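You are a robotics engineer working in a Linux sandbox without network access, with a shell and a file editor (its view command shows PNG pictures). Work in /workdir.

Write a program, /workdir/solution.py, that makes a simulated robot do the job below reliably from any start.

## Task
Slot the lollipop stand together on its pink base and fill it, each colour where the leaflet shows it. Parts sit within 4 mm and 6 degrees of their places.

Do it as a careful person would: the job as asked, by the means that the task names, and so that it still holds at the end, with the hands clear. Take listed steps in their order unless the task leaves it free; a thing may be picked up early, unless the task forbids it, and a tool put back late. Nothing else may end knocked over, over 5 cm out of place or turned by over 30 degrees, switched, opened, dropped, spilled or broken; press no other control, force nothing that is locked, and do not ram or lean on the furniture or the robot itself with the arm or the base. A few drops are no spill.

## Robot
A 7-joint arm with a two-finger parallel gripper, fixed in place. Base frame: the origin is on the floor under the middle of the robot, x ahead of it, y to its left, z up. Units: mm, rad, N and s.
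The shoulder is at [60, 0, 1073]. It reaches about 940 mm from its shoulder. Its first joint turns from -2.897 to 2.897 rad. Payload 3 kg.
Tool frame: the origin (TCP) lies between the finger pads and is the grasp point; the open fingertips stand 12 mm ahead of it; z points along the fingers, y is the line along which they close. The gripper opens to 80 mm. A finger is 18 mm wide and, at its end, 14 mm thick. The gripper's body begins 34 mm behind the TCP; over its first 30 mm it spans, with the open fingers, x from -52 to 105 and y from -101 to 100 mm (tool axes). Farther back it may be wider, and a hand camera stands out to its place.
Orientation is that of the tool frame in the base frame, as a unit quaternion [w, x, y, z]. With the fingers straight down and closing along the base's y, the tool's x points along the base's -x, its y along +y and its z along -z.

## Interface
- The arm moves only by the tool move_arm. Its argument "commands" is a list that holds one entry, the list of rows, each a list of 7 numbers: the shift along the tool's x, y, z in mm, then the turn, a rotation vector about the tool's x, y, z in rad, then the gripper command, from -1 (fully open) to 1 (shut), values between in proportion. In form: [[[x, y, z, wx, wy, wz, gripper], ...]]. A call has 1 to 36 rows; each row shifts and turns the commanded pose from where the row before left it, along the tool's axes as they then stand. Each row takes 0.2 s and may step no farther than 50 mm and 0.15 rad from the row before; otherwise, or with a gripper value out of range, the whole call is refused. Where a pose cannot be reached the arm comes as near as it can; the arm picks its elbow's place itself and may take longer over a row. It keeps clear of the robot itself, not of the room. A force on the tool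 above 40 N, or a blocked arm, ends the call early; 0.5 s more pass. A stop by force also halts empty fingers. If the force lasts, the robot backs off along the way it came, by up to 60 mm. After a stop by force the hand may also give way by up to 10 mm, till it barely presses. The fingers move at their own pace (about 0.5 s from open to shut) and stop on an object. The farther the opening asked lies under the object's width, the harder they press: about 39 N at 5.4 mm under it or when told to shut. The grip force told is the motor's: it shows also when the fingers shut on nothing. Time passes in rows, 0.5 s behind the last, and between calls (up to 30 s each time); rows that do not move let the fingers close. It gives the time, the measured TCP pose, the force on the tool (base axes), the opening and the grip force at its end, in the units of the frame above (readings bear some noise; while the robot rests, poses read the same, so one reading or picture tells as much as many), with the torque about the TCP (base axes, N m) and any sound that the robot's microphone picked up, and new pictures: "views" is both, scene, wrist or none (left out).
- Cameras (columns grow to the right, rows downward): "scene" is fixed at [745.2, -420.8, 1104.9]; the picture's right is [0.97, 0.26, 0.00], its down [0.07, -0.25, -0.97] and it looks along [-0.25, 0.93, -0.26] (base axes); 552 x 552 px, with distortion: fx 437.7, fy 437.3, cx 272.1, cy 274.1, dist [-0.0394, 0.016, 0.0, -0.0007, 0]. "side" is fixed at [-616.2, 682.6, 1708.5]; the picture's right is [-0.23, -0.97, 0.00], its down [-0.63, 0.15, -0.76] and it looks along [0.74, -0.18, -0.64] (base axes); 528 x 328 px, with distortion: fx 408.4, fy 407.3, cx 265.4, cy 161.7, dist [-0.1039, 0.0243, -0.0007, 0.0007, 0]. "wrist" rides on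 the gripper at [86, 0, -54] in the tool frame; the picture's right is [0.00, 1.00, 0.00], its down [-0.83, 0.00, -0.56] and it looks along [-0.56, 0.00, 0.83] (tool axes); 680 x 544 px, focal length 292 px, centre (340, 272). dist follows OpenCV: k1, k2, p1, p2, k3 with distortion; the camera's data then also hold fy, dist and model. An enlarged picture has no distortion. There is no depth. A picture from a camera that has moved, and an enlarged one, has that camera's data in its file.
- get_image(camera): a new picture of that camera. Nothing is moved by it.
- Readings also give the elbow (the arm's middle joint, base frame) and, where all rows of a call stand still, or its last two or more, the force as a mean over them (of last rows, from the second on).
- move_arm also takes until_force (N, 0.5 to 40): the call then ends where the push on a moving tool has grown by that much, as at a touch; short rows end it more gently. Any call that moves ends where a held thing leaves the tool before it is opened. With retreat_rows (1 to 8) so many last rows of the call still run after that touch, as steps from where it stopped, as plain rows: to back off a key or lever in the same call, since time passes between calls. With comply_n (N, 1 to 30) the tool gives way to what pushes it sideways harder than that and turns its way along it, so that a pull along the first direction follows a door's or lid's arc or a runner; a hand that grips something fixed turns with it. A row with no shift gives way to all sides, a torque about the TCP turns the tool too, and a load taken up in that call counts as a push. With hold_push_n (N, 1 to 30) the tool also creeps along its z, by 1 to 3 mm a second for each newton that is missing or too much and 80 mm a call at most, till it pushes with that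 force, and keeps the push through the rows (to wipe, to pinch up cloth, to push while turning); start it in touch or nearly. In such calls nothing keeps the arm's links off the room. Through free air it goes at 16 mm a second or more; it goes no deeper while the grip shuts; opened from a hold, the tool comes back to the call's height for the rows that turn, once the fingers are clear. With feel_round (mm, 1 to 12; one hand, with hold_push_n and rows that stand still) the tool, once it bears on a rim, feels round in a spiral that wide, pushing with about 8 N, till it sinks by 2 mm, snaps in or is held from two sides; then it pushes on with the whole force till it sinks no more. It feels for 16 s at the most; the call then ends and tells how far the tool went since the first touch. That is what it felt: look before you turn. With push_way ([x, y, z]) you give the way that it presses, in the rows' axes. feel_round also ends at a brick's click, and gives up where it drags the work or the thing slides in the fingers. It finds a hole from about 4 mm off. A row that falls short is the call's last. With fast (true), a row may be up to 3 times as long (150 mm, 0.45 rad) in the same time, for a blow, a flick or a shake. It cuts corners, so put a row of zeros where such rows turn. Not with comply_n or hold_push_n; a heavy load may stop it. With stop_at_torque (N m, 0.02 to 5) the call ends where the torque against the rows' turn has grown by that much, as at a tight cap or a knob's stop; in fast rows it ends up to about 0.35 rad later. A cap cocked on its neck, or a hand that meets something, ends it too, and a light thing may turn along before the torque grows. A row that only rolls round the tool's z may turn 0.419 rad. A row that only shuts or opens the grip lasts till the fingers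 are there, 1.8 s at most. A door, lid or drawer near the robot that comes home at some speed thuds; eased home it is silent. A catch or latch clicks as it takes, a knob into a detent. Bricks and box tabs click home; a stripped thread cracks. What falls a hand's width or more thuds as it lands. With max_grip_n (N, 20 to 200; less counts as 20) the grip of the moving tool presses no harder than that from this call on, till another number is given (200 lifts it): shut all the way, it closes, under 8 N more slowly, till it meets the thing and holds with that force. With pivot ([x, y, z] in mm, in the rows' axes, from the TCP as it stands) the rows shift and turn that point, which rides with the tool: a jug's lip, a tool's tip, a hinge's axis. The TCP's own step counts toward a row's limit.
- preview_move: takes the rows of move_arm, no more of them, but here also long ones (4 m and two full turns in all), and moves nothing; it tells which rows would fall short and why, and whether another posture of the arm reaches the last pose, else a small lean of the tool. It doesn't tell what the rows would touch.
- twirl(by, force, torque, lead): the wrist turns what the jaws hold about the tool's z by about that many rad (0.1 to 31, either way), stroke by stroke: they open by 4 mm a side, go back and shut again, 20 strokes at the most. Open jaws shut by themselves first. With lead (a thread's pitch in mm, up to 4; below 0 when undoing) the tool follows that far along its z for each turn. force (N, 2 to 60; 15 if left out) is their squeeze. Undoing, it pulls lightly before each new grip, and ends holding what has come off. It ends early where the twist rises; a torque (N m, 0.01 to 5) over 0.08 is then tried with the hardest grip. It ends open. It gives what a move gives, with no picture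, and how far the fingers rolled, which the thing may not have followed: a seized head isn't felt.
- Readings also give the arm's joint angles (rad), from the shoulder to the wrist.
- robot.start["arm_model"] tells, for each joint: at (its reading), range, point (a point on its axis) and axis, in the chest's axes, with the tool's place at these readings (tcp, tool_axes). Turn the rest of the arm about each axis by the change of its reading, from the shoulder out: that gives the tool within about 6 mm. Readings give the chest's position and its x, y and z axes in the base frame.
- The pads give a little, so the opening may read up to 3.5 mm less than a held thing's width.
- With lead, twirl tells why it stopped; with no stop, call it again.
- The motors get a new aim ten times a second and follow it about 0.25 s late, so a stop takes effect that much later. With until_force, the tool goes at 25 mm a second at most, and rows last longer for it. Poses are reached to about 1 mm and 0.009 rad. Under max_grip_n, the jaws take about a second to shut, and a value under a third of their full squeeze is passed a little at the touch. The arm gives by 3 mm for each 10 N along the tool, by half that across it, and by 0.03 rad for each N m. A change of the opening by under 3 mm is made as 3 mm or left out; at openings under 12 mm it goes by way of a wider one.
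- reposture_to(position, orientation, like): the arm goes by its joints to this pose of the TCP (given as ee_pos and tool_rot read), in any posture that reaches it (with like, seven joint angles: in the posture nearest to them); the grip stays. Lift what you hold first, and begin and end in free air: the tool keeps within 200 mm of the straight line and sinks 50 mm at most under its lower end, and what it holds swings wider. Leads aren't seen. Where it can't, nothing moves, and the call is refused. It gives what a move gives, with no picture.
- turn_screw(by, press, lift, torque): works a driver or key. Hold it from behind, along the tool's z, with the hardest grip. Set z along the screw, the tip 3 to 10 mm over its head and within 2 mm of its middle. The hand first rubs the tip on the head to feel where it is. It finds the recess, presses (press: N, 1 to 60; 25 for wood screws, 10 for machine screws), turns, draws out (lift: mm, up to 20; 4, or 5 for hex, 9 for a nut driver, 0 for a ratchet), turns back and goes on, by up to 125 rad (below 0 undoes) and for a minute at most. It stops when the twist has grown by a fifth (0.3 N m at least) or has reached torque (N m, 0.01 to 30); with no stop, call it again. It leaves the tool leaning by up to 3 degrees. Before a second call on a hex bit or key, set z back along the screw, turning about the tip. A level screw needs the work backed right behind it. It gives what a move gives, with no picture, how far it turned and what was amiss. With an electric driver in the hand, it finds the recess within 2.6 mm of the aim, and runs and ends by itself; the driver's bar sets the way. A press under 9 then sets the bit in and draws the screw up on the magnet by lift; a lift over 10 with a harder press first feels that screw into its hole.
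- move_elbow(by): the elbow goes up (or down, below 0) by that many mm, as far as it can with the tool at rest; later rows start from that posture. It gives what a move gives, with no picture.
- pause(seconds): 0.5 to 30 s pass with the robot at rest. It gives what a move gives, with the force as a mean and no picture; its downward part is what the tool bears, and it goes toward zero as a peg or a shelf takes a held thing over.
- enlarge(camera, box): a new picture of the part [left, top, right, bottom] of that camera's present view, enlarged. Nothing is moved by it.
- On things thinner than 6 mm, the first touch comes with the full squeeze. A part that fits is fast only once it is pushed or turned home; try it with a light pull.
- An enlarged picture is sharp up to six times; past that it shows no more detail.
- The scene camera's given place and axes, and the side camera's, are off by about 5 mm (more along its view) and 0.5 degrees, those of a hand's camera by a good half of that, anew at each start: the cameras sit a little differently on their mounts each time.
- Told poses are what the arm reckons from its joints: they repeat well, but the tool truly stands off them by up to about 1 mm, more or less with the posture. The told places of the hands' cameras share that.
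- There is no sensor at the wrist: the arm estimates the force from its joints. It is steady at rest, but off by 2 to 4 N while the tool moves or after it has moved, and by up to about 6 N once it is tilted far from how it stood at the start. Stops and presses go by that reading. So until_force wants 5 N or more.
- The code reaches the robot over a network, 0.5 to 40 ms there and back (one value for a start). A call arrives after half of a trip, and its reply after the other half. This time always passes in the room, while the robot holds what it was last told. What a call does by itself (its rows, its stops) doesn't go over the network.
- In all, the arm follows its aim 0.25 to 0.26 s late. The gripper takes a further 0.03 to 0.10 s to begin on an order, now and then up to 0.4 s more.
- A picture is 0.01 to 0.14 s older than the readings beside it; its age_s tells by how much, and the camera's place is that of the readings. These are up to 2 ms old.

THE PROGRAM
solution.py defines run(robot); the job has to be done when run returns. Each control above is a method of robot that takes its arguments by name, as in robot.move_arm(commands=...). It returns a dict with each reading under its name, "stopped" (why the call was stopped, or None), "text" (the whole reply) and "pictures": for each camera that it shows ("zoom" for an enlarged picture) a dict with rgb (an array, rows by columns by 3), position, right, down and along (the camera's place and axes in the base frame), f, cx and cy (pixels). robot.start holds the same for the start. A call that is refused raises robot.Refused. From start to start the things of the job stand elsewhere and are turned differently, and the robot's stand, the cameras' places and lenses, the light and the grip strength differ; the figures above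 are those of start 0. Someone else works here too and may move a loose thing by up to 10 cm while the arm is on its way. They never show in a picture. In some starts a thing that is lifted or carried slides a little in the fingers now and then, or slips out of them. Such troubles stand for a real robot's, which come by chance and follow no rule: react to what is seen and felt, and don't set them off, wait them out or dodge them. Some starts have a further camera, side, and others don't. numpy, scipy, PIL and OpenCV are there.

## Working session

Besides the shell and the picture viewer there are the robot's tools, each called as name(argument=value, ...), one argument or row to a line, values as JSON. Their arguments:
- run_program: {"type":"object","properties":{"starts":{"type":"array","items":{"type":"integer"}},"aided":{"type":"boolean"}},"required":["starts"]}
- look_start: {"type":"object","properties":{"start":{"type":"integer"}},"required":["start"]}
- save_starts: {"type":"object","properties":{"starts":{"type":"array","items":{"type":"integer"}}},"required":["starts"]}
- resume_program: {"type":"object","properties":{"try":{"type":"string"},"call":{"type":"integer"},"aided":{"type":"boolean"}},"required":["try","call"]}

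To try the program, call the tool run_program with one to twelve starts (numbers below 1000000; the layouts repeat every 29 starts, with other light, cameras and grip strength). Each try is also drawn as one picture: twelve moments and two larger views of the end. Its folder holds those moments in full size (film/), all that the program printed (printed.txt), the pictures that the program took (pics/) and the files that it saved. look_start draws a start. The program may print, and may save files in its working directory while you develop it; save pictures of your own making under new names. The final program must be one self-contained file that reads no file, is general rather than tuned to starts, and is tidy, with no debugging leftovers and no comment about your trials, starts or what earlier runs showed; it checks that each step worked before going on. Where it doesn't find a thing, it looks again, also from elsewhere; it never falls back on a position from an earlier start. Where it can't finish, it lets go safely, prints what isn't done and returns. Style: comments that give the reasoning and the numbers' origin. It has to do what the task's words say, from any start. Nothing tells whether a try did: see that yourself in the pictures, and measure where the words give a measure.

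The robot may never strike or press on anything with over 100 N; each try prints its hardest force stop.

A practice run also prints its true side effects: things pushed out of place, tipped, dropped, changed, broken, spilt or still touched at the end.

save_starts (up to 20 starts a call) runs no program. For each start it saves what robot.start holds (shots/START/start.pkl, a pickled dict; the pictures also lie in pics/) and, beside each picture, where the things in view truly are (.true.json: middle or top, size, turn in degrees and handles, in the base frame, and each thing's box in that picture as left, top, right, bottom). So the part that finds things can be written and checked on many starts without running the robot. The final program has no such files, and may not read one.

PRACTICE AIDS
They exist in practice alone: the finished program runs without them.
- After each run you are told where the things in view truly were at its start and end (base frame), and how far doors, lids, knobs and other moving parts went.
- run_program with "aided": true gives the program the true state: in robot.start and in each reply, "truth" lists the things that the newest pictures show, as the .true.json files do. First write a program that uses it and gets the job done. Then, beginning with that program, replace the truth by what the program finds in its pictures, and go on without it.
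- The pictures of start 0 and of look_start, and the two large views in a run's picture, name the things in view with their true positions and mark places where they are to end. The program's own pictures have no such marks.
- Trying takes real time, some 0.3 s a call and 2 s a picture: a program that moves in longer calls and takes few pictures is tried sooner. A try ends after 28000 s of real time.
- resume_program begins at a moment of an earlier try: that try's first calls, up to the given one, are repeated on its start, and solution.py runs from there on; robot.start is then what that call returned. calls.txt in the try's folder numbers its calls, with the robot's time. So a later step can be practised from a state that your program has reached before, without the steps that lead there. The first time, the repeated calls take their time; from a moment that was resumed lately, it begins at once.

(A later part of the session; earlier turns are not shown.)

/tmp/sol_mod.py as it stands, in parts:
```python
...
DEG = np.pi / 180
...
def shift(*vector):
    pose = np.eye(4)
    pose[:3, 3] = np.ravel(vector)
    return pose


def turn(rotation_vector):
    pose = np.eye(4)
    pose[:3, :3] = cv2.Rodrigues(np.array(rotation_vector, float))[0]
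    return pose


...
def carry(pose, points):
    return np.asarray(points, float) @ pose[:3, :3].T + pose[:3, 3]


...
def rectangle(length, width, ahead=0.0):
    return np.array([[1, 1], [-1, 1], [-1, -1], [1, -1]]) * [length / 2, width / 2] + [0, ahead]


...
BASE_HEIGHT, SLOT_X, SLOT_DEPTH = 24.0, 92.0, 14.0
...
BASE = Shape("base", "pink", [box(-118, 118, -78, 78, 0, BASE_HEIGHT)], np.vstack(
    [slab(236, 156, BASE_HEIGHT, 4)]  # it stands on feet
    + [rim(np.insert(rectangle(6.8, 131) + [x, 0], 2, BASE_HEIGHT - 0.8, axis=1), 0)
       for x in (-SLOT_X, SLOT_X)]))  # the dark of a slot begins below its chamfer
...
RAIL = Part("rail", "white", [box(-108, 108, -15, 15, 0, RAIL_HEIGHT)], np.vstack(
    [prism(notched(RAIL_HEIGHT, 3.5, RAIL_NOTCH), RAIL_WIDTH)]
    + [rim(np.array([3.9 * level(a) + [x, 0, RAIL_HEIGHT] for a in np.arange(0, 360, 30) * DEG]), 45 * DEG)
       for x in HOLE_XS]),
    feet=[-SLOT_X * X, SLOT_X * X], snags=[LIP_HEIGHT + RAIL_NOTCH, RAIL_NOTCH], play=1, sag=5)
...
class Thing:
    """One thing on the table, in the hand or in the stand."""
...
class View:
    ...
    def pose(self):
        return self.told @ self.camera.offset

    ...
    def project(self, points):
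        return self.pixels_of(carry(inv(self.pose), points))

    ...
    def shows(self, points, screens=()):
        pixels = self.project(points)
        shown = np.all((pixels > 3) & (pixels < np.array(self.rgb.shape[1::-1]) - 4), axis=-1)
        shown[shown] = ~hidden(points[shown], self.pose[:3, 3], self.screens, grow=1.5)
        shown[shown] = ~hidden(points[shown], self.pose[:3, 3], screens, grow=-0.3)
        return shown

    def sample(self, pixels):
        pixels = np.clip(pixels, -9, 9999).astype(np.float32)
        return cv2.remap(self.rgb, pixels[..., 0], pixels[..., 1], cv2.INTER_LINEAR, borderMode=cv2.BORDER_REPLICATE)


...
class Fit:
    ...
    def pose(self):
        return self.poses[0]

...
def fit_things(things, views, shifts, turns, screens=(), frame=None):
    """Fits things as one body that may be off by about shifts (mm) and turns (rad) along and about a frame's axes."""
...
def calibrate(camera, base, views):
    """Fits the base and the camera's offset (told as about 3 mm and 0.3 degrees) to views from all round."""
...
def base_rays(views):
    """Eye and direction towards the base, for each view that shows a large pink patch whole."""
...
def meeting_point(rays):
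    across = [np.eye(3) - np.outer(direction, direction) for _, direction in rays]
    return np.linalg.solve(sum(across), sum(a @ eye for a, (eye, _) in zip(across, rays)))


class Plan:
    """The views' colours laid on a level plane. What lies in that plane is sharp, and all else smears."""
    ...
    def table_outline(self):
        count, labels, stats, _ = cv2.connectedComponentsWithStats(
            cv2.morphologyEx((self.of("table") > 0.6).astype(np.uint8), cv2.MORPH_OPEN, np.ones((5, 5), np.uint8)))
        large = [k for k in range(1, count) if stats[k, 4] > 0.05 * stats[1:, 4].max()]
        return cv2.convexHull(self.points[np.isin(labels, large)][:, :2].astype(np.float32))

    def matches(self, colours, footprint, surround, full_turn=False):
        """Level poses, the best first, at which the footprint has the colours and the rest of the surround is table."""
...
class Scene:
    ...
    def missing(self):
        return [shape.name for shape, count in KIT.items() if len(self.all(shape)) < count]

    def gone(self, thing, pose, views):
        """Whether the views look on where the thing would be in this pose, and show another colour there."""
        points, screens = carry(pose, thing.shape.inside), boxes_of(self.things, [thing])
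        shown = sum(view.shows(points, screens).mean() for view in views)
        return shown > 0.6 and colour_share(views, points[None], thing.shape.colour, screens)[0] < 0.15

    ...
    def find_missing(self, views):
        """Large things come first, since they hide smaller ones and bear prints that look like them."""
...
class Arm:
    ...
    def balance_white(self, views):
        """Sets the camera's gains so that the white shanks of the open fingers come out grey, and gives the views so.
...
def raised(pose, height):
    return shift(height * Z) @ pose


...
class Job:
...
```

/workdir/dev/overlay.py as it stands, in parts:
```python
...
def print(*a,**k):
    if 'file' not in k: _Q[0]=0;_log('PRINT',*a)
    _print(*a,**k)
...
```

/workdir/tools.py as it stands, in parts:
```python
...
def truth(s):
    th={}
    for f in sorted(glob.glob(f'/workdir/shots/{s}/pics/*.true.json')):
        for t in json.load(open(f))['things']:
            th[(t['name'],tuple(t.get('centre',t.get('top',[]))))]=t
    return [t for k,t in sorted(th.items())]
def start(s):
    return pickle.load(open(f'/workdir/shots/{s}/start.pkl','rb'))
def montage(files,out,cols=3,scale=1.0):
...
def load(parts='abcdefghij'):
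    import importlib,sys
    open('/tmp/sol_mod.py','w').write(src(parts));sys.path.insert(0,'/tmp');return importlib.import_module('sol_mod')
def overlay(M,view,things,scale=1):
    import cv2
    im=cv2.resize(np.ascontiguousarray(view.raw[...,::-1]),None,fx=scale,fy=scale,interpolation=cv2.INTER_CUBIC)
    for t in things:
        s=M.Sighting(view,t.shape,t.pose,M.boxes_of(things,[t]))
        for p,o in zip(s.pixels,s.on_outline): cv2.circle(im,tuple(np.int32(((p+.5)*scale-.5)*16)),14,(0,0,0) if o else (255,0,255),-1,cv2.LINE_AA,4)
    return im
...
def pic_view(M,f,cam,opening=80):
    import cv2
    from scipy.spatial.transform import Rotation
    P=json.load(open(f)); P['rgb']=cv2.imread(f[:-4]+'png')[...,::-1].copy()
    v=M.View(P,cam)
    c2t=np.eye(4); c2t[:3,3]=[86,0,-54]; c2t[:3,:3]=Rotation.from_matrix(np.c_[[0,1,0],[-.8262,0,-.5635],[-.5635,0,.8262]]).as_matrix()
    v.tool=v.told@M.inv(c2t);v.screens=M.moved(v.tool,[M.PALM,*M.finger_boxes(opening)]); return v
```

```bash
cd /workdir && cat src/g_planning.py
```

```text
# ---------------------------------------------------------------------------------------------------------------------
# Planning grips and routes
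# ---------------------------------------------------------------------------------------------------------------------

IMPOSSIBLE = 1000.0
STAND_OFF = 60.0  # the hand comes in and leaves along its fingers by this much
BALL_WIDTH, BALL_AHEAD = 26.0, 4.5  # a ball sinks into the pads' grooves; held this far out, the tips clear the table
ARM_FOOT, MAST = box(-130, 150, -100, 100, 0, 1000), box(-175, -160, 165, 180, 0, 1600)  # as the room cameras show them


def crowding(room, least, ample):
    """A cost that grows as the room shrinks from ample to least."""
    return np.where(room < least, IMPOSSIBLE, 3 * np.clip((ample - room) / (ample - least), 0, 1) ** 2)


def raised(pose, height):
    return shift(height * Z) @ pose


def backed(tool, distance=STAND_OFF):
    return tool @ shift(-distance * Z)


def spread_over(poses, balls):
    """Centres (poses, balls, 3) and radii of balls that ride with each of the poses."""
    return carry_each(poses, balls[:, :3]), balls[:, 3]


def tools_round(point, azimuth, tilts):
    """Tool poses at a point, from all sides, with the fingers closing along a level line."""
    return [shift(point) @ turn((azimuth + aside * DEG) * Z) @ turn(tilt * DEG * Y) @ DOWN
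            for aside in range(0, 360, 15) for tilt in tilts]


def keeps_off(tool, thing):
    """Whether the hand's body is clear of the thing that its fingers hold."""
    return room_round(*spread_over([tool], HAND_BALLS), thing.boxes)[0] > 4


def grips_to_fit(thing):
    """Cost, tool pose and width of each grip in which the hand camera sees what has to be slotted in."""
    if isinstance(thing.shape, Lollipop):
        # By the ball, the stick slanting towards the camera: its tip is then seen, and the hand keeps off the card.
        stick = -thing.pose[:3, 2]
        for tool in tools_round(thing.pose[:3, 3], heading(stick), range(-54, 55, 9)):
            x, y, z = stick @ tool[:3, :3]
            slant = np.arctan2(x, z) / DEG
            if abs(y) < 0.55 and 30 < slant < 58:
                yield ((slant - 45) / 14) ** 2 + (y / 0.45) ** 2, backed(tool, BALL_AHEAD), BALL_WIDTH
        return
    if thing.shape is SIDE:  # by the two edges of its post, so that the camera faces the panel
        spots = [(cost, shift(POST_X, 0, SIDE_HEIGHT - depth) @ turn(s * np.pi / 2 * Z))
                 for s in (1, -1) for cost, depth in ((0, 26), (0.5, 17))]
        width, leans = POST_WIDTH, (0, 12, 24, 36, -12, -24)
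    else:  # from above and off the middle, so that the camera looks down past the near end
        width, heights, offsets = ((RAIL_WIDTH, (15, 18), (28, 5, 50)) if thing.shape is RAIL
                                   else (CARD_THICKNESS, (CARD_HEIGHT - 26, CARD_HEIGHT - 14), (40, 60)))
        spots = [(abs(x - offsets[0]) / 30 + 0.5 * (z > heights[0]), turn(angle * Z) @ shift(-x, 0, z))
                 for x in offsets for z in heights for angle in (0, np.pi)]
        leans = (0, 12, 24, -12, -24)
    for (cost, spot), lean in itertools.product(spots, leans):
        tool = thing.pose @ spot @ DOWN @ turn(-lean * DEG * Y)
        if keeps_off(tool, thing):
            yield cost + (lean / 30) ** 2, tool, width


def grips_to_shift(thing):
    """As above, for merely laying a thing elsewhere. Any grip on a rail will do, and any that keeps off a lollipop's
    frill. Panels have none, since they cannot stand on the table."""
    if thing.shape is RAIL:
        upright = rolled(thing.pose, -quarters_over(thing))
        width, height = (RAIL_HEIGHT, 20) if quarters_over(thing) % 2 else (RAIL_WIDTH, 16)
        for x, angle, lean in itertools.product(range(-96, 97, 24), (0, np.pi), range(-48, 49, 12)):
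            tool = upright @ shift(x, 0, height) @ turn(angle * Z) @ DOWN @ turn(lean * DEG * Y)
            if keeps_off(tool, thing):
                yield abs(x) / 50 + (lean / 30) ** 2, tool, width
    if not isinstance(thing.shape, Lollipop):
        return
    stick, fingers = -thing.pose[:3, 2], finger_boxes(BALL_WIDTH) + finger_boxes(BALL_WIDTH + 14)
    frill = np.array([[*FRILL_RADIUS * level(angle)[:2], -STICK_START, 0] for angle in np.arange(0, 360, 30) * DEG]
                     + [[0, 0, -down, STICK_RADIUS] for down in range(24, 50, 3)])
    for tool in tools_round(thing.pose[:3, 3], heading(stick), range(-48, 49, 12)):
        sideways, steepness = abs(stick @ tool[:3, 1]), -tool[2, 2]
        if sideways < 0.05:
            yield 4 + 6 * (1 - steepness), shift((STICK_START + 12) * stick) @ backed(tool, 6), 2 * STICK_RADIUS
        away = -unit(stick - (stick @ tool[:3, 1]) * tool[:3, 1])
        for aside in (0, 2, 4):  # a slanting grip holds the ball nearer to the pads' edge, and past 45 degrees poorly
            grip = shift(aside * away) @ backed(tool, BALL_AHEAD)
            if room_round(*spread_over([inv(grip) @ thing.pose], frill), fingers)[0] > 0 and keeps_off(grip, thing):
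                yield 2 * sideways + 4 * (sideways > 0.75) + 3 * (1 - steepness) + aside / 2, grip, BALL_WIDTH
                break


def tools_to_push(thing, way):
    """Cost and pose of the shut fingers behind a lollipop's ball: down by the table, or just over the frill. Up there
    they also press it down and can jam it, so that is a last resort."""
    frame = shift(thing.pose[:3, 3]) @ turn(heading(way) * Z)
    stances = [(roll, pitch, -7) for roll in (0, -20, 20) for pitch in (0, -20, 20)] + [(0, 0, 5.5), (0, 20, 5.5)]
    for (roll, pitch, height), quarter, aside in itertools.product(stances, range(4), (0, -3, 3)):
        attitude = turn(DEG * (roll * X + pitch * Y)) @ turn(quarter * np.pi / 2 * Z) @ DOWN
        ahead, _, below = np.abs(attitude[:3, :2]) @ [9, 14]  # how far the tips' corners stand out from their middle
        tool = frame @ shift(-BALL_RADIUS - 5 - ahead, aside, height + below) @ backed(attitude, 12)
        if room_round(*spread_over([tool, backed(tool, 20)], hand_balls(0)), thing.boxes).min() > 0.5:
            yield (abs(roll) + abs(pitch)) / 30 + abs(aside) / 6 + 0.3 * (quarter % 2) + 6 * (height > 0), tool


def tools_to_roll(thing, way):
    """Cost and pose of the shut fingers' tips on top of a lollipop's ball. 2 mm too low, they press with about 7 N."""
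    frame = shift(thing.pose[:3, 3] + (BALL_RADIUS - 2) * Z) @ turn(heading(way) * Z)
    for quarter, overhang in itertools.product(range(4), (13, 9, 5)):  # of the tips behind the ball's middle
        ahead = (9, 14)[quarter % 2] - overhang
        yield 1 - overhang / 13, frame @ shift(ahead * X) @ turn(quarter * np.pi / 2 * Z) @ backed(DOWN, 12)


def alike_poses(shape, pose):
    """The poses in which a shape fills the same room."""
    count = 24 if isinstance(shape, Lollipop) else 1 if shape is SIDE else 2
    return [pose @ turn(2 * np.pi * k / count * Z) for k in range(count)]


def nearest_alike(shape, pose, near):
    if isinstance(shape, Lollipop):
        return shift(pose[:3, 3]) @ swing(near[:3, 2], pose[:3, 2]) @ shift(-near[:3, 3]) @ near
    return min(alike_poses(shape, pose), key=lambda alike: apart(alike, near)[1])


class Reach(typing.NamedTuple):
    """How the hand takes or leaves a thing."""
    cost: float = IMPOSSIBLE
    tool: np.ndarray = None
    width: float = 0.0  # of the thing between the pads
    gap: float = 0.0  # of the open fingers
    rise: float = 0.0  # that lifts the thing clear of all else
    empty: np.ndarray = None  # posture from which the empty hand moves in
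    laden: np.ndarray = None  # posture with the thing lifted


def cheapest(reaches):
    return sorted(reaches, key=lambda reach: reach.cost)


class Planner:
    """Plans over the scene's table, among the given things."""

    def __init__(self, kinematics, scene, things):
        self.kinematics, self.scene, self.things = kinematics, scene, things
        self.boxes, self.floor = [ARM_FOOT, MAST] + boxes_of(things), scene.table_height

    def room(self, centres, radii):
        return np.minimum(room_round(centres, radii, self.boxes), (centres[..., 2] - radii).min(1) - self.floor)

    def rise_for(self, shape, pose):
        rises = np.arange(40, 141, 10)
        rooms = self.room(*spread_over([raised(pose, rise) for rise in rises], shape.balls))
        return rises[np.argmax(rooms >= min(20, rooms.max()))] + shape.sag

    def for_hand(self, tool, width, rise, cost=0.0):
        """Weighs a pose of the hand alone. Its tips may come close to the table, whose height is known well."""
        way = [backed(tool, distance) for distance in (0, 12, 25, 40, STAND_OFF)]
        way += [raised(tool, height) for height in np.linspace(0, rise, 5)[1:]]
        cost += crowding(self.room(*spread_over(way, HAND_BALLS)).min(), 4, 16)
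        reaches = [Reach()]
        for gap, risk in ((round(width + 14), 0), (round(width + 7), 1)) if cost < IMPOSSIBLE else ():
            fingers = room_round(*spread_over(way, hand_balls(gap)[len(HAND_BALLS):]), self.boxes).min()
            tips = min(pose[2, 3] - np.abs(pose[2, :3]) @ half for pose, half, _ in moved(tool, finger_boxes(gap)))
            risk += crowding(fingers, 0.5, 7) + crowding(tips - self.floor, -1, 1.5)
            reaches.append(Reach(cost + risk, tool, width, gap, rise))
            if risk < 1:
                break
        return cheapest(reaches)[0]

    def for_arm(self, reach, near=None):
        """Adds the best posture of the arm, if need be one near a given posture, and its cost."""
        postures = self.kinematics.postures(reach.tool) if reach.cost < IMPOSSIBLE else []
        if len(postures):
            balls = self.kinematics.arm_balls(postures)[1:]
            costs = self.kinematics.strain(postures) + crowding(self.room(*balls), 8, 45)
            costs += crowding(room_round(*balls, [MAST], within=110), 60, 110)  # the elbow nears it as the hand rises
            if near is not None:  # swinging the wrist over makes for a long carry
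                costs += 0.3 * np.abs(postures[:, 4] - near[4])
            for index in np.argsort(costs)[:12:4]:
                empty, laden = (self.kinematics.follow(postures[index], end)
                                for end in (backed(reach.tool), raised(reach.tool, reach.rise)))
                if costs[index] < IMPOSSIBLE and empty is not None and laden is not None:
                    return reach._replace(cost=reach.cost + costs[index], empty=empty, laden=laden)
        return Reach()

    def delivery(self, shape, hold, width, goals, posture, bound=IMPOSSIBLE):
        """The best way to leave a thing at one of alike goals, given its pose in the tool frame."""
        best, rise = Reach(), self.rise_for(shape, goals[0])
        for reach in cheapest(self.for_hand(goal @ inv(hold), width, rise) for goal in goals):
            if reach.cost < min(best.cost, bound):
                best = cheapest([best, self.for_arm(reach, posture)])[0]
        return best

    def picks(self, thing, grips):
        """The grips for which the hand has room. A thing that lies under another is taken only if need be."""
        lifted = spread_over([raised(thing.pose, height) for height in (3, 6, 10, 15)], thing.shape.balls)
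        covered = room_round(*lifted, boxes_of(t for t in self.things if isinstance(t.shape, Part))).min() < -1.5
        rise = self.rise_for(thing.shape, thing.pose)
        return cheapest(self.for_hand(tool, width, rise, cost + 3 * covered) for cost, tool, width in grips)

    def transfer(self, thing, picks, goals, bound=IMPOSSIBLE):
        """The best of the picks for bringing the thing to a goal, with the cost of the whole."""
        best = Reach()
        for pick in picks:
            pick = self.for_arm(pick) if pick.cost < bound else pick
            if pick.cost < bound:
                hold = inv(pick.tool) @ thing.pose
                drop = self.delivery(thing.shape, hold, pick.width, goals, pick.laden, bound - pick.cost)
                total = pick.cost + drop.cost
                if total < bound:
                    best, bound = pick._replace(cost=total), total - 0.3  # a smaller gain is not worth the search
        return best

    def ease_of(self, shape, goal):
        """The cost of leaving a lollipop at a goal, from the best of some usual grips."""
        holds = {aside: inv(backed(DOWN @ turn(aside * DEG * X) @ turn(-42 * DEG * Y), BALL_AHEAD))
                 for aside in (0, -22, 22)}
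        return min(abs(aside) / 22 + self.delivery(shape, hold, BALL_WIDTH, alike_poses(shape, goal), None).cost
                   for aside, hold in holds.items())

    def fitting(self, thing, goal):
        return self.transfer(thing, self.picks(thing, grips_to_fit(thing)), alike_poses(thing.shape, goal))

    def free_spots(self, thing):
        """Cost and pose of unlike ways for the thing to lie on the table in easy reach, roomy and near ones first."""
        flat = shift(*-thing.pose[:2, 3], 0) @ (on_end if quarters_over(thing) else lying)(thing, self.floor)
        foot = self.kinematics.shoulder * [1, 1, 0]
        spots = [shift(foot + radius * level(azimuth * DEG)) @ turn(yaw * DEG * Z) @ flat
                 for radius in range(380, 760, 45) for azimuth in range(-150, 150, 5) for yaw in range(0, 360, 45)]
        spots = np.array([spot for spot in spots if self.scene.from_edge(spot[:3, 3]) > 55
                          and min(map(self.scene.from_edge, carry(spot, thing.shape.feet))) > 45])
        rooms = room_round(*spread_over(spots, thing.shape.balls), self.boxes)
        costs = crowding(rooms, 15, 55) + norm(spots[:, :3, 3] - thing.pose[:3, 3], axis=1) / 300
        while costs.min() < IMPOSSIBLE:
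            best = np.argmin(costs)
            yield costs[best], spots[best]
            unlike = np.abs(spots - spots[best])
            costs[(unlike[:, :3, :3].max((1, 2)) < 0.1) & (unlike[:, :3, 3].max(1) < 80)] = IMPOSSIBLE

    def strokes(self, thing):
        """Cost, the hand's vector and its stances for each push or roll that leaves a lollipop's ball with more room
        for a finger. Rolled sideways, the ball goes half as far as the hand, until it comes out from under the tips."""
        ways = [(level(angle * DEG), 160, 1, tools_to_push) for angle in range(0, 360, 5)]
        ways += [(s * unit(np.cross(Z, thing.pose[:3, 2])), 20, 2, tools_to_roll) for s in (1, -1)]
        for way, limit, gearing, stances in ways:
            lengths = np.arange(0, limit, 5)
            centres, radii = spread_over([shift(length * way) @ thing.pose for length in lengths], thing.shape.balls)
            rooms = room_round(centres, radii, self.boxes)
            inside = np.array([self.scene.from_edge(ball) for ball in centres[:, 0]])
            passable = np.logical_and.accumulate((rooms > min(rooms[0], 0) - 1) & (inside >= min(inside[0], 50)))
            gained = np.where(passable, np.minimum(room_round(centres[:, :1], radii[:1], self.boxes), 28), -99)
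            if gained.max() > gained[0] + 6:
                length = lengths[np.argmax(gained)]
                yield length / 50 + (28 - gained.max()) / 4, (gearing * length + 5) * way, stances(thing, way)

    def pushing(self, thing):
        """The reach and the stroke by which the shut fingers best get a lollipop out into the open."""
        best = Reach(), None
        for effort, stroke, stances in sorted(self.strokes(thing), key=lambda entry: entry[0]):
            for cost, tool in stances if effort + 1 < best[0].cost else ():
                if self.room(*spread_over([tool, shift(stroke) @ tool], hand_balls(0))).min() < 1:
                    continue
                way = [shift(share * stroke) @ backed(tool, distance)
                       for share in np.linspace(0, 1, 12) for distance in (0, 25, STAND_OFF)]
                cost += effort + crowding(room_round(*spread_over(way, hand_balls(0)), self.boxes).min(), 1, 8)
                if cost + 1 < best[0].cost and self.for_arm(Reach(0, shift(stroke) @ tool)).cost < AWKWARD:
                    best = min(best, (self.for_arm(Reach(cost, tool)), stroke), key=lambda push: push[0].cost)
        return best

    def shifting(self, thing, picks, goal, later):
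        """The pick and the spot for laying a thing where the later planner can best take it for its goal."""
        least, best = IMPOSSIBLE, (Reach(), None)
        for cost, spot in itertools.islice(later.free_spots(thing), 60):
            if picks[0].cost + cost + 2.5 > least:  # leaving it and taking it again cost that much at best
                break
            cost += min(later.fitting(Thing(thing.shape, spot), goal).cost, 8)  # at worst it is shifted once more
            pick = self.transfer(thing, picks, alike_poses(RAIL, spot) if thing.shape is RAIL else [spot], least - cost)
            if pick.cost + cost < least:
                least, best = pick.cost + cost, (pick, spot)
        return best

    def rooms_in(self, postures, balls):
        """The room round arm, hand and load in each of the postures."""
        tools, centres, radii = self.kinematics.arm_balls(postures)
        return np.minimum(self.room(*spread_over(tools, balls)), self.room(centres, radii))

    def rooms_along(self, postures, balls):
        """The same at every 10 mm or so of moves from each posture to the next."""
        ends = spread_over(self.kinematics.forward(postures)[0], balls)[0]
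        counts = 2 + norm(np.diff(ends, axis=0), axis=2).max(1) // 10
        moves = [np.linspace(a, b, int(count)) for a, b, count in zip(postures, postures[1:], counts)]
        return self.rooms_in(np.vstack(moves), balls)

    def headroom(self, start, goal, balls):
        """How much higher the hand has to be for a change of posture, which swings it out and back. The wider that
        swing, the less sure is its path, since the robot then picks one of its own."""
        centres, radii = spread_over(self.kinematics.forward(np.linspace(start, goal, 11))[0], balls)
        width = norm(centres[5] - (centres[0] + centres[10]) / 2, axis=1).max()
        return next((rise for rise in range(0, 200, 20) if self.room(centres + rise * Z, radii).min() > width / 2), 200)

    def skyline(self, postures, points, balls):
        """The least heights at which to pass over a row of points in about these postures, rising only once."""
        levels = np.arange(points[:, 2].min(), points[:, 2].max() + 200, 20)
        bent = self.kinematics.bend_to(np.repeat(postures, len(levels), 0),
                                       np.array([[x, y, z] for x, y, _ in points for z in levels]))
        blocked = self.rooms_in(bent, balls).reshape(len(points), -1) < 22
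        needs = np.r_[points[0, 2], np.where(blocked, levels + 20, levels[0]).max(1), points[-1, 2]]
        return np.minimum(np.maximum.accumulate(needs)[2:], np.maximum.accumulate(needs[::-1])[:1:-1])

    def route(self, start, goal, balls, laden):
        """Legs, each of postures, from start to goal: straight up, round the shoulder as low as is clear, and down."""
        bend_to, shoulder = self.kinematics.bend_to, self.kinematics.shoulder
        ends = self.kinematics.forward([start, goal])[0][:, :3, 3]
        count = 2 + int(max(np.abs(goal - start).max() / 0.4, laden * norm(ends[1] - ends[0]) / 40))
        radii, azimuths, even = (np.linspace(*pair, count) for pair in (
            norm((ends - shoulder)[:, :2], axis=1), heading((ends - shoulder).T), ends[:, 2]))
        track = shoulder[:2] + np.c_[radii * np.cos(azimuths), radii * np.sin(azimuths)]
        profiles = [even] + [np.full(count, even.max() + rise) for rise in (0, 30, 60, 90, 130, 180, 240)]
        if laden:  # a load is high only where it has to be, so that it would not fall far
            lowest = self.skyline(np.linspace(start, goal, count), np.c_[track, even], balls)
            profiles[:0] = [lowest, lowest + 20, lowest + 40]
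        cramped = [max(0, 25 - self.rooms_along([end, end], balls)[0]) for end in (start, goal)]
        best_room, best = 6, None
        for heights in profiles:
            points = np.c_[track, heights]
            up, down = ([posture, *bend_to(np.tile(posture, (4, 1)), np.linspace(end, point, 5)[1:])]
                        for posture, end, point in zip((start, goal), ends, points[[0, -1]]))
            across = bend_to(np.linspace(up[-1], down[-1], count), points)
            room = min(self.rooms_along(leg, balls).min() + excused
                       for leg, excused in zip((up, down, across), (*cramped, 0)))
            if room > best_room:
                best_room, best = room, [up, *(across[k:k + 3] for k in range(0, count - 1, 2)), down[::-1]]
            if room > 18:
                break
        if best is None:
            raise NoWay("there is no clear way")
        return [leg[1:] for leg in best if norm(leg[-1] - leg[0]) > 0.002]
```

```bash
cd /workdir && cat dev/overlay.py; cat src/f_arm.py; ls runs/071_start5078 runs/071_start5078/pics | head -150 | tr '\n' ' '; grep 5078 ends/071.txt
```

```text
# ======== DEV OVERLAY ========
import pickle,time,traceback
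np.set_printoptions(precision=1,suppress=True,linewidth=220)
_L=open('log.txt','w');_J=[None];_N=[0];_TR=[[]];_T=[0];_C=[0]
def _log(*a): print('%5.0f c%-3d'%(_T[0],_C[0]),*a,file=_L,flush=True)
def _wrap(cls,name,before=None,after=None):
    f=getattr(cls,name)
    def g(self,*a,**k):
        if before: before(self,*a,**k)
        r=f(self,*a,**k)
        if after: after(self,r,*a,**k)
        return r
    setattr(cls,name,g)
class _Rob:
    def __init__(s,r): s.r=r;s.start=r.start;s.Refused=r.Refused
    def __getattr__(s,n):
        def g(**k):
            _C[0]+=1
            try: r=getattr(s.r,n)(**k)
            except s.Refused as e: _log('REFUSED',n,e);raise
            _T[0]=r.get('time_s',_T[0])
            if r.get('truth') and r.get('pictures'): _TR[0]=r['truth']
            ex={a:b for a,b in r.items() if a not in('stopped','text','time_s','ee_pos','tool_rot','force','ft_torque','opening','grip_force','joint angles','elbow','chest position','chest axes','pictures','truth','age_s') and 'mean' not in a and 'joints allow' not in a and a not in('taken','stops so far') and not a.startswith('stopped') and 'times; it' not in a}
            if r.get('stopped') or ex: _log('   !',n,(r.get('stopped') or '').replace('the force on the tool changed by as much as was asked','TOUCH').split('; the commanded')[0][:150],ex,r.get('force'),r.get('opening'))
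            return r
        return g
_CEN={'base':[0,0,12],'side':[0,0,87.5],'rail':[0,0,11],'card':[0,0,46],'panel holder':[0,0,13],'drilled block':[0,0,14],'leaflet':[0,96,133]}
def _err(t):
    c=carry(t.pose,_CEN.get(t.shape.name,[0,0,-31.8]))
    e=[(c-x['centre'],x['tilt']) for x in _TR[0] if t.shape.name in x['name']]
    return min(e,key=lambda v:norm(v[0])) if e else ''
def _saw(self,v,pic):
    j=_J[0];_N[0]+=1;v.n=_N[0]
    pickle.dump(dict(pic={k:x for k,x in pic.items() if k!='rgb'},png=cv2.imencode('.png',pic['rgb'])[1],tool=self.tool,opening=self.opening,posture=self.posture,gains=self.camera.gains,offset=self.camera.offset,
      things=[(t.shape.name,t.pose,t is j.held) for t in j.scene.things],h=j.scene.table_height,outline=j.scene.table_outline,truth=_TR[0]),open('v%03d.pkl'%v.n,'wb'))
_wrap(Arm,'view_of',after=_saw)
_wrap(Arm,'read',lambda s,r:setattr(s,'force',np.array(r['force'])))
_ft=fit_things;_Q=[0]
def fit_things(things,views,*a,**k):
    f=_ft(things,views,*a,**k)
    if not _Q[0]: _log('    fit',things[0].shape.name[:6],len(things),'v',[v.n for v in views],'sup %.2f col %.2f n %d'%(f.support,f.colour,f.samples),'d',Thing(things[0].shape,f.pose).middle-things[0].middle,turn_of(f.pose@inv(things[0].pose))/DEG,'err',*_err(Thing(things[0].shape,f.pose)))
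    return f
def _q(v):
    def g(*a,**k): _Q[0]=v
    return g
def _fm(s,r,v): _Q[0]=0;_log('found',len(s.things),'missing',s.missing(),'cpu %.0f'%time.process_time())
_wrap(Scene,'find_missing',_q(1),_fm)
_wrap(Job,'survey',after=lambda s,r:_log('gains',s.arm.camera.gains*10,'cam',s.arm.camera.offset[:3,3],'table %.1f'%s.scene.table_height,[p.name[0] for p in s.stand.places[5:]]))
_wrap(Job,'take',lambda s,t,p:_log('TAKE',t.shape.name,t.pose[:3,3],'cost %.1f gap %d rise %d'%(p.cost,p.gap,p.rise),'z',p.tool[:3,2]*10,'cpu %.0f'%time.process_time()))
_wrap(Job,'seat',lambda s,p:_log('SEAT',p.name))
_wrap(Job,'release',lambda s,*a:_log('RELEASE',s.arm.force))
_wrap(Job,'lay_elsewhere',lambda s,t,*a:_log('LAY',t.shape.name),lambda s,r,*a:_log('laid',r))
_wrap(Job,'straighten_side',lambda s,p:_log('STRAIGHTEN',p.name))
_wrap(Job,'straighten_lollipop',lambda s,p:_log('TOUCHUP',p.name,s.stand.lean(p),_err(p.thing)[1:]),lambda s,r,p:_log('TOUCHED',s.stand.lean(p),_err(p.thing)[1:]))
_wrap(Planner,'pushing',after=lambda s,r,t:_log('PUSH',t.shape.name,t.pose[:3,3],'cost %.1f'%r[0].cost,r[1]))
_wrap(Job,'look_again',lambda s,*a:_log('LOOK AGAIN'))
_wrap(Job,'hover',after=lambda s,g,p,h:_log("  hover",h@s.base.pose[:3,:3],*(s.misfit(s.goal_of(p))@s.base.pose[:3,:3]),'F',s.arm.force))
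_wrap(Job,'lower',after=lambda s,r,p,*a:_log('  lower',*(s.misfit(s.goal_of(p))@s.base.pose[:3,:3]),'F',s.arm.force@s.base.pose[:3,:3]))
def _sf(s,f,views,sc):
    _log('    stand v',[v.n for v in views],'share %.2f n %d'%(_LF[0].share,_LF[0].samples),'d',(s.base.pose-s.rest)[:3,3]@s.rest[:3,:3],*[f"{p.name[0]}{(p.thing.middle-Thing(p.shape,s.due(p)).middle)@s.rest[:3,:3]}t{(_err(p.thing) or '??')[1]}" for p in s.places[:4] if p.thing])
_LF=[None];_wrap(Fit,'__init__',after=lambda s,*a:_LF.__setitem__(0,s))
_wrap(Stand,'fit',after=_sf)
_wrap(Arm,'reposture',lambda s,q,r:(r or np.abs(s.posture-q).max()>.7) and _log('   repost rise',r,(s.posture-q)*10,q*10),lambda s,_,q,r:r and _log('   reposted',s.short,(s.posture-q)*10))
_wrap(Job,'straighten_frame',lambda s,p:_log('FRAME',p.name))
_H=[None]
def _fh0(s,v,**k): _Q[0]=1;_H[0]=(s.hold,time.process_time());_FL.clear()
def _fh1(s,r,v,**k):
    _Q[0]=0;f=next((f for f in _FL if f.pose is s.held.pose),_FL[0])
    if not r: _log('    HELD NOT SEEN')
    _log('    held',s.held.shape.name[:6],'v',_N[0],'sup %.2f first %.2f/%d'%(f.support,_FL[0].support,len(_FL)),'slid',(s.hold@inv(_H[0][0]))[:3,3],turn_of(s.hold@inv(_H[0][0]))/DEG,'err',*_err(s.held),'op',s.arm.opening)
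_FL=[];_wrap(Fit,'__init__',after=lambda s,*a:_FL.append(s))
_wrap(Job,'fit_held',_fh0,_fh1)
_wrap(Stand,'sits',after=lambda s,r,p,*a:r or _log('  NOT SITTING',p.name))
_wrap(Job,'inspect',lambda s:_log('INSPECT'))
_print=print
def print(*a,**k):
    if 'file' not in k: _Q[0]=0;_log('PRINT',*a)
    _print(*a,**k)
_wrap(Job,'__init__',after=lambda s,*a:_J.__setitem__(0,s))
_run=run
def run(robot):
    try: _run(_Rob(robot))
    except Exception as e: _log(traceback.format_exc());print('CRASH',repr(e)[:200])
    finally:
        _log('END',[(t['name'].split()[0][:3],t['tilt']) for t in _TR[0] if t.get('centre',[0,0,0])[2]>790 and any(k in t['name'] for k in('lolli','rail','side','header'))])
        print('t',_T[0],'calls',_C[0],'pics',_N[0],'cpu %.0f'%time.process_time())
# ---------------------------------------------------------------------------------------------------------------------
# Driving the robot
# ---------------------------------------------------------------------------------------------------------------------

class Arm:
    """The robot's controls in terms of poses. Rows add up on the commanded pose, so that is tracked here as aim."""

    def __init__(self, robot):
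        self.robot, self.kinematics, self.camera = robot, Kinematics(robot.start), Camera()
        self.aim = np.eye(4)
        self.read(robot.start)
        self.width = self.opening

    def read(self, reading):
        w, x, y, z = reading["tool_rot"]
        self.tool = shift(reading["ee_pos"]) @ turn(Rotation.from_quat([x, y, z, w]).as_rotvec())
        self.posture, self.opening = np.array(reading["joint angles"]), reading["opening"]
        self.stopped = reading["stopped"]
        distance, angle = apart(self.aim, self.tool)
        self.short = bool(self.stopped) or distance > 4 or angle > 0.03
        if self.short:
            self.aim = self.tool

    def pass_through(self, poses, **options):
        """One row for each pose, and a last one in which the arm comes to rest."""
        grip = float(np.clip(1 - self.width / 40, -1, 1))
        for batch in np.array_split(poses, 1 + (len(poses) - 1) // 35):
            steps = [inv(a) @ b for a, b in zip([self.aim, *batch], [*batch, batch[-1]])]
            rows = [[*step[:3, 3].tolist(), *turn_of(step).tolist(), grip] for step in steps]
            reading = self.robot.move_arm(commands=[rows], **options)
            self.aim = batch[-1]
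            self.read(reading)
            if self.short:
                break

    def move(self, goal, step=15, **options):
        """A straight move, in rows of step mm."""
        distance, angle = apart(self.aim, goal)
        count = max(1, int(np.ceil(max(distance / step, angle / 0.08))))
        change = inv(self.aim) @ goal
        self.pass_through([self.aim @ shift(share * change[:3, 3]) @ turn(share * turn_of(change))
                           for share in np.linspace(0, 1, count + 1)[1:]], **options)

    def swing_through(self, postures):
        """Takes the tool along the curve that it makes when all joints turn evenly, at 3/4 of a row's limits."""
        if np.any(np.greater(apart(self.aim, self.tool), (1.5, 0.014))):  # over the arm's own error: left by a stop
            self.aim = self.tool
        rows = []
        for first, last in zip([self.posture, *postures], postures):
            rough = self.kinematics.forward(np.linspace(first, last, 11))[0]
            pace = np.max([apart(a, b) for a, b in zip(rough, rough[1:])] / np.array([37, 0.11]))
            rows.extend(np.linspace(first, last, 2 + int(10 * pace))[1:])
        self.pass_through(self.kinematics.forward(rows)[0])

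    def reposture(self, posture, rise):
        """Rows leave the elbow to the arm, so it may have to be set, that much higher up. If refused, it stays."""
        goal, end = self.kinematics.forward(posture)[0][0], self.aim
        position = goal[:3, 3] + rise * Z
        x, y, z, w = Rotation.from_matrix(goal[:3, :3]).as_quat().tolist()
        if rise:
            self.move(shift(rise * Z) @ self.aim, step=30)
            posture = self.kinematics.bend_to(posture[None], position[None])[0]
        if not self.stopped:
            with contextlib.suppress(self.robot.Refused):
                reading = self.robot.reposture_to(position=position.tolist(), orientation=[w, x, y, z],
                                                  like=posture.tolist())
                self.aim, end = shift(rise * Z) @ goal, goal
                self.read(reading)
        if rise and not self.stopped:
            self.move(end, step=30)
            self.short |= apart(self.tool, goal)[0] > 4

    def set_fingers(self, width):
        self.width = min(width, 80)
        self.move(self.aim)

    def picture(self, camera="wrist"):
        return self.robot.get_image(camera=camera)["pictures"][camera]

    def view_of(self, picture):
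        return View(picture, self.camera, moved(self.tool, [PALM, *finger_boxes(self.opening)]))

    def look(self):
        return self.view_of(self.picture())

    def look_closely(self, view, points):
        """Views of the points from where the given view was taken, in tiles that are enlarged about threefold."""
        pixels, size = view.project(points), np.array(view.rgb.shape[1::-1])
        left, top = np.clip(pixels.min(0) - [90, 35], 0, size - 60)
        right, bottom = np.clip(pixels.max(0) + [90, 35], 60, size)
        rows = np.linspace(top, bottom, 2 + int((bottom - top) / 230))
        replies = (self.robot.enlarge(camera="wrist", box=[int(left), int(upper), int(right), int(lower)])
                   for upper, lower in zip(rows, rows[1:]))
        return [self.view_of(reply["pictures"]["zoom"]) for reply in replies]

    def balance_white(self, views):
        """Sets the camera's gains so that the white shanks of the open fingers come out grey, and gives the views so.
        The fingers take on some of the colour of what is under them, so the more places the views are from, the better.
        """
        shanks = np.array([[10, s * (self.opening / 2 + out + back / 3), -back]
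                           for back in range(16, 30) for s in (1, -1) for out in range(8, 13)])
        for latest in views[-1:]:  # taken from where the hand is now; the fingers have the same pixels in the others
            columns, rows = np.rint(latest.project(carry(self.tool, shanks))).astype(int).T
            whites = np.array([np.median(view.raw[rows, columns], 0) for view in views]) + 0.5
            white = np.median(whites / whites.sum(1, keepdims=True), 0)
            self.camera.gains = np.float32(white.max() / white)
        for view in views:
            view.develop()
        return views


runs/071_start5078: calls.txt film film.png pics printed.txt solution.py  runs/071_start5078/pics: 000_scene.json 000_scene.png 000_side.json 000_side.png 000_wrist.json 000_wrist.png 002_scene.json 002_scene.png 007_wrist.json 007_wrist.png 010_wrist.json 010_wrist.png 013_wrist.json 013_wrist.png 016_wrist.json 016_wrist.png 019_wrist.json 019_wrist.png 023_wrist.json 023_wrist.png 026_wrist.json 026_wrist.png 031_wrist.json 031_wrist.png 037_wrist.json 037_wrist.png 039_wrist.json 039_wrist.png 048_wrist.json 048_wrist.png 052_wrist.json 052_wrist.png 057_wrist.json 057_wrist.png 064_wrist.json 064_wrist.png 066_wrist.json 066_wrist.png 071_wrist.json 071_wrist.png 072_zoom.json 072_zoom.png 082_wrist.json 082_wrist.png 083_zoom.json 083_zoom.png 101_wrist.json 101_wrist.png 103_wrist.json 103_wrist.png 108_wrist.json 108_wrist.png 109_zoom.json 109_zoom.png 118_wrist.json 118_wrist.png 119_zoom.json 119_zoom.png 132_wrist.json 132_wrist.png 134_wrist.json 134_wrist.png 139_wrist.json 139_wrist.png 140_zoom.json 140_zoom.png 149_wrist.json 149_wrist.png 150_zoom.json 150_zoom.png 162_wrist.json 162_wrist.png 164_wrist.json 164_wrist.png 169_wrist.json 169_wrist.png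 170_zoom.json 170_zoom.png 172_wrist.json 172_wrist.png 173_zoom.json 173_zoom.png 186_wrist.json 186_wrist.png 188_wrist.json 188_wrist.png 193_wrist.json 193_wrist.png 199_wrist.json 199_wrist.png 201_wrist.json 201_wrist.png 204_wrist.json 204_wrist.png 210_wrist.json 210_wrist.png 220_wrist.json 220_wrist.png 223_wrist.json 223_wrist.png 225_wrist.json 225_wrist.png 229_wrist.json 229_wrist.png 237_wrist.json 237_wrist.png 239_wrist.json 239_wrist.png 243_wrist.json 243_wrist.png 249_wrist.json 249_wrist.png 256_wrist.json 256_wrist.png 258_wrist.json 258_wrist.png 263_wrist.json 263_wrist.png 269_wrist.json 269_wrist.png 273_wrist.json 273_wrist.png 276_wrist.json 276_wrist.png 284_wrist.json 284_wrist.png 286_wrist.json 286_wrist.png 290_wrist.json 290_wrist.png 299_wrist.json 299_wrist.png 315_wrist.json 315_wrist.png 317_wrist.json 317_wrist.png 324_wrist.json 324_wrist.png 327_wrist.json 327_wrist.png 331_wrist.json 
```

```bash
cd /workdir && cmp solution.py dev/final_v8.py && echo same; cat ends/071.txt | cut -c1-120; ls runs/071_start5078/pics/*_wrist.json | sed 's/.*pics.//;s/_wrist.json//' | tr '\n' ' '; echo; echo $((5078%29)); ls shots | tr '\n' ' '; python3 -c "
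from tools import *
for t in truth(5078%29): print(t['name'],t.get('centre'),t.get('turn'))"
```

```text
same
5076 B 284 536 -48 S 222 605 837 S 346 469 837 L 253 509 796 L 289 541 841 C 320 570 934 r 286 540 881 y 251 506 836 g 2
5077 B 400 499 -46 S 336 566 837 S 465 434 837 L 370 471 796 L 405 504 841 C 435 533 934 r 403 502 881 y 369 468 836 g 4
5079 B 399 555 -47 S 337 623 837 S 462 488 837 L 404 560 841 L 369 527 796 C 435 587 934 r 401 558 881 y 439 517 881 g 4
5080 B 553 371 -49 S 494 441 837 S 614 302 837 L 559 376 841 L 523 344 796 C 591 403 934 r 557 373 881 y 520 342 836 g 5
5081 B 524 497 -38 S 452 554 837 S 597 441 837 L 528 503 841 L 499 465 796 C 554 535 934 r 453 497 836 y 497 462 836 g 4
5082 B 558 361 -45 S 494 426 837 S 624 296 837 L 564 366 841 L 529 332 796 C 593 396 934 r 488 371 836 y 601 324 881 g 5
5083 B 433 566 36 S 358 513 837 S 507 621 837 L 429 572 841 L 457 533 796 C 405 605 934 r 432 570 881 y 476 603 881 g 38
5084 B 508 601 52 S 451 529 837 S 565 673 837 L 540 576 796 L 503 606 841 C 470 630 934 r 505 603 881 y 542 573 836 g 57
5085 B 452 605 46 S 387 540 837 S 516 671 837 L 447 611 841 L 481 577 796 C 417 640 934 r 444 534 836 y 483 575 836 g 52
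000 007 010 013 016 019 023 026 031 037 039 048 052 057 064 066 071 082 101 103 108 118 132 134 139 149 162 164 169 172 186 188 193 199 201 204 210 220 223 225 229 237 239 243 249 256 258 263 269 273 276 284 286 290 299 315 317 324 327 331 339 343 346 353 357 360 368 371 375 381 385 388 394 398 401 409 412 417 424 426 430 437 439 442 448 454 457 460 465 469 472 477 481 485 491 495 498 504 507 510 517 521 524 530 534 538 545 548 551 557 560 563 
3
0 1 10 100 11 12 13 14 15 16 17 18 19 2 20 200 21 22 23 24 25 26 27 28 29 3 30 300 31 33 4 400 5 58 6 62 7 8 87 9 drilled rail [221.0, 539.0, 751.0] None
drilled rail [502.0, 335.0, 751.0] None
green lollipop [847.0, 233.0, 748.0] None
green lollipop [867.0, 148.0, 748.0] None
header card [362.0, 591.0, 792.0] None
panel holder [372.0, 634.0, 753.0] None
red lollipop [588.0, 157.0, 748.0] None
red lollipop [671.0, 142.0, 748.0] None
stand base [578.0, 456.0, 752.0] None
stepped side [333.0, 643.0, 833.0] None
stepped side [421.0, 668.0, 833.0] None
yellow lollipop [485.0, 247.0, 749.0] None
yellow lollipop [729.0, 370.0, 748.0] None
```

```bash
cd /workdir && cat > dev/t_5078.py <<'E'
import sys;sys.path.insert(0,'/workdir')
from tools import *
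np.set_printoptions(precision=2,suppress=True,linewidth=200)
M=load()
from sol_mod import *
P=lambda n:f'runs/071_start5078/pics/{n:03d}_wrist.json'
class R: start=start(0);Refused=Exception
j=Job(R);cam=j.arm.camera
vs=[pic_view(M,P(n),cam) for n in (10,13,16,19,23,26,31)]
j.arm.tool=vs[-1].tool;j.arm.opening=80
j.arm.balance_white(vs);print(cam.gains)
middle=meeting_point(base_rays(vs))
top=Plan(vs,middle,200,middle[2]).matches(["pink"],rectangle(236,156),rectangle(276,196))[0]
base=Thing(BASE,raised(top,-BASE_HEIGHT))
for _ in range(2): base.pose=calibrate(cam,base,vs).pose
sc=j.scene;sc.things=[base];sc.table_height=base.pose[2,3];sc.table_outline=Plan(vs,base.middle,900,sc.table_height).table_outline()
sc.find_missing(vs);print(sc.missing(),sc.table_height)
for t in sc.things: print(t.shape.name,t.middle)
pickle.dump((cam.gains,cam.offset,[(t.shape.name,t.pose) for t in sc.things],sc.table_height,sc.table_outline),open('/tmp/s5078.pkl','wb'))
best=[]
for n,op in ((315,44),(317,44)):
    v=pic_view(M,P(n),cam,op)
    for yaw in range(0,360,15):
        t=Thing(RAIL,shift(552,271,848)@turn(yaw*DEG*Z)@turn(np.pi/2*Y)@shift(-11*Z))
        f=fit_things([t],[v],3,.06)
        best.append((f.closeness,n,yaw,f))
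best.sort(key=lambda b:-b[0])
for c,n,yaw,f in best[:6]:
    v=pic_view(M,P(n),cam,44);t=Thing(RAIL,f.pose)
    print(n,yaw,'%.2f sup %.2f col %.2f n %d'%(c,f.support,f.colour,f.samples),f.good,sc.gone(t,t.pose,[v]),t.middle)
t=Thing(RAIL,best[0][3].pose)
pickle.dump(t.pose,open('/tmp/r5078.pkl','wb'))
ims=[]
for n in (315,317,324,327,331,339):
    v=pic_view(M,P(n),cam,44 if n<320 else 80)
    f=fit_things([t],[v],2,.02);pts=carry(t.pose,RAIL.inside);sh=v.shows(pts)
    hsv=cv2.cvtColor(v.sample(v.project(pts)[None]),cv2.COLOR_RGB2HSV)[0][sh]
    print(n,'sup %.2f col %.2f n %d'%(f.support,f.colour,f.samples),f.good,sc.gone(t,t.pose,[v]),np.median(hsv,0) if len(hsv) else '')
    ims.append(overlay(M,v,[t]))
montage(ims,'v/m.png',3,.7)
E
python3 dev/t_5078.py
```

```text
[1.   1.   1.05]
[] 739.9258730223453
base [578.94 456.49 751.93]
leaflet [964.73 406.08 873.37]
panel holder [372.43 634.27 752.14]
drilled block [715.04 219.23 753.28]
card [362.85 591.63 791.9 ]
side [403.86 672.5  812.5 ]
side [350.76 639.27 812.54]
rail [503.06 335.3  750.9 ]
rail [221.54 539.68 750.72]
red lollipop [663.38 149.6  747.25]
red lollipop [580.57 165.21 747.33]
yellow lollipop [482.41 258.03 747.24]
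yellow lollipop [741.32 373.5  747.19]
green lollipop [859.16 140.3  747.03]
green lollipop [846.57 221.56 747.03]
315 120 0.44 sup 0.81 col 0.58 n 244 True False [552.03 272.73 848.24]
315 135 0.44 sup 0.81 col 0.60 n 255 True False [551.64 272.62 848.1 ]
315 240 0.42 sup 0.27 col 0.75 n 320 False False [553.2  264.46 849.01]
315 105 0.41 sup 0.71 col 0.59 n 301 True False [552.88 272.7  848.34]
317 45 0.40 sup 0.21 col 0.80 n 126 False False [555.84 264.65 849.27]
317 60 0.39 sup 0.19 col 0.79 n 130 False False [554.9  263.89 849.27]
315 sup 0.86 col 0.59 n 255 True False [35.93  0.12  0.57]
317 sup 0.77 col 0.55 n 236 True False [35.43  0.11  0.51]
324 sup 0.93 col 0.39 n 333 True True [32.73  0.03  0.41]
327 sup 0.83 col 1.00 n 284 True False [37.36  0.06  0.88]
331 sup 0.84 col 0.95 n 298 True False [34.74  0.1   0.74]
339 sup 0.86 col 0.69 n 292 True True [18.36  0.22  0.54]
```

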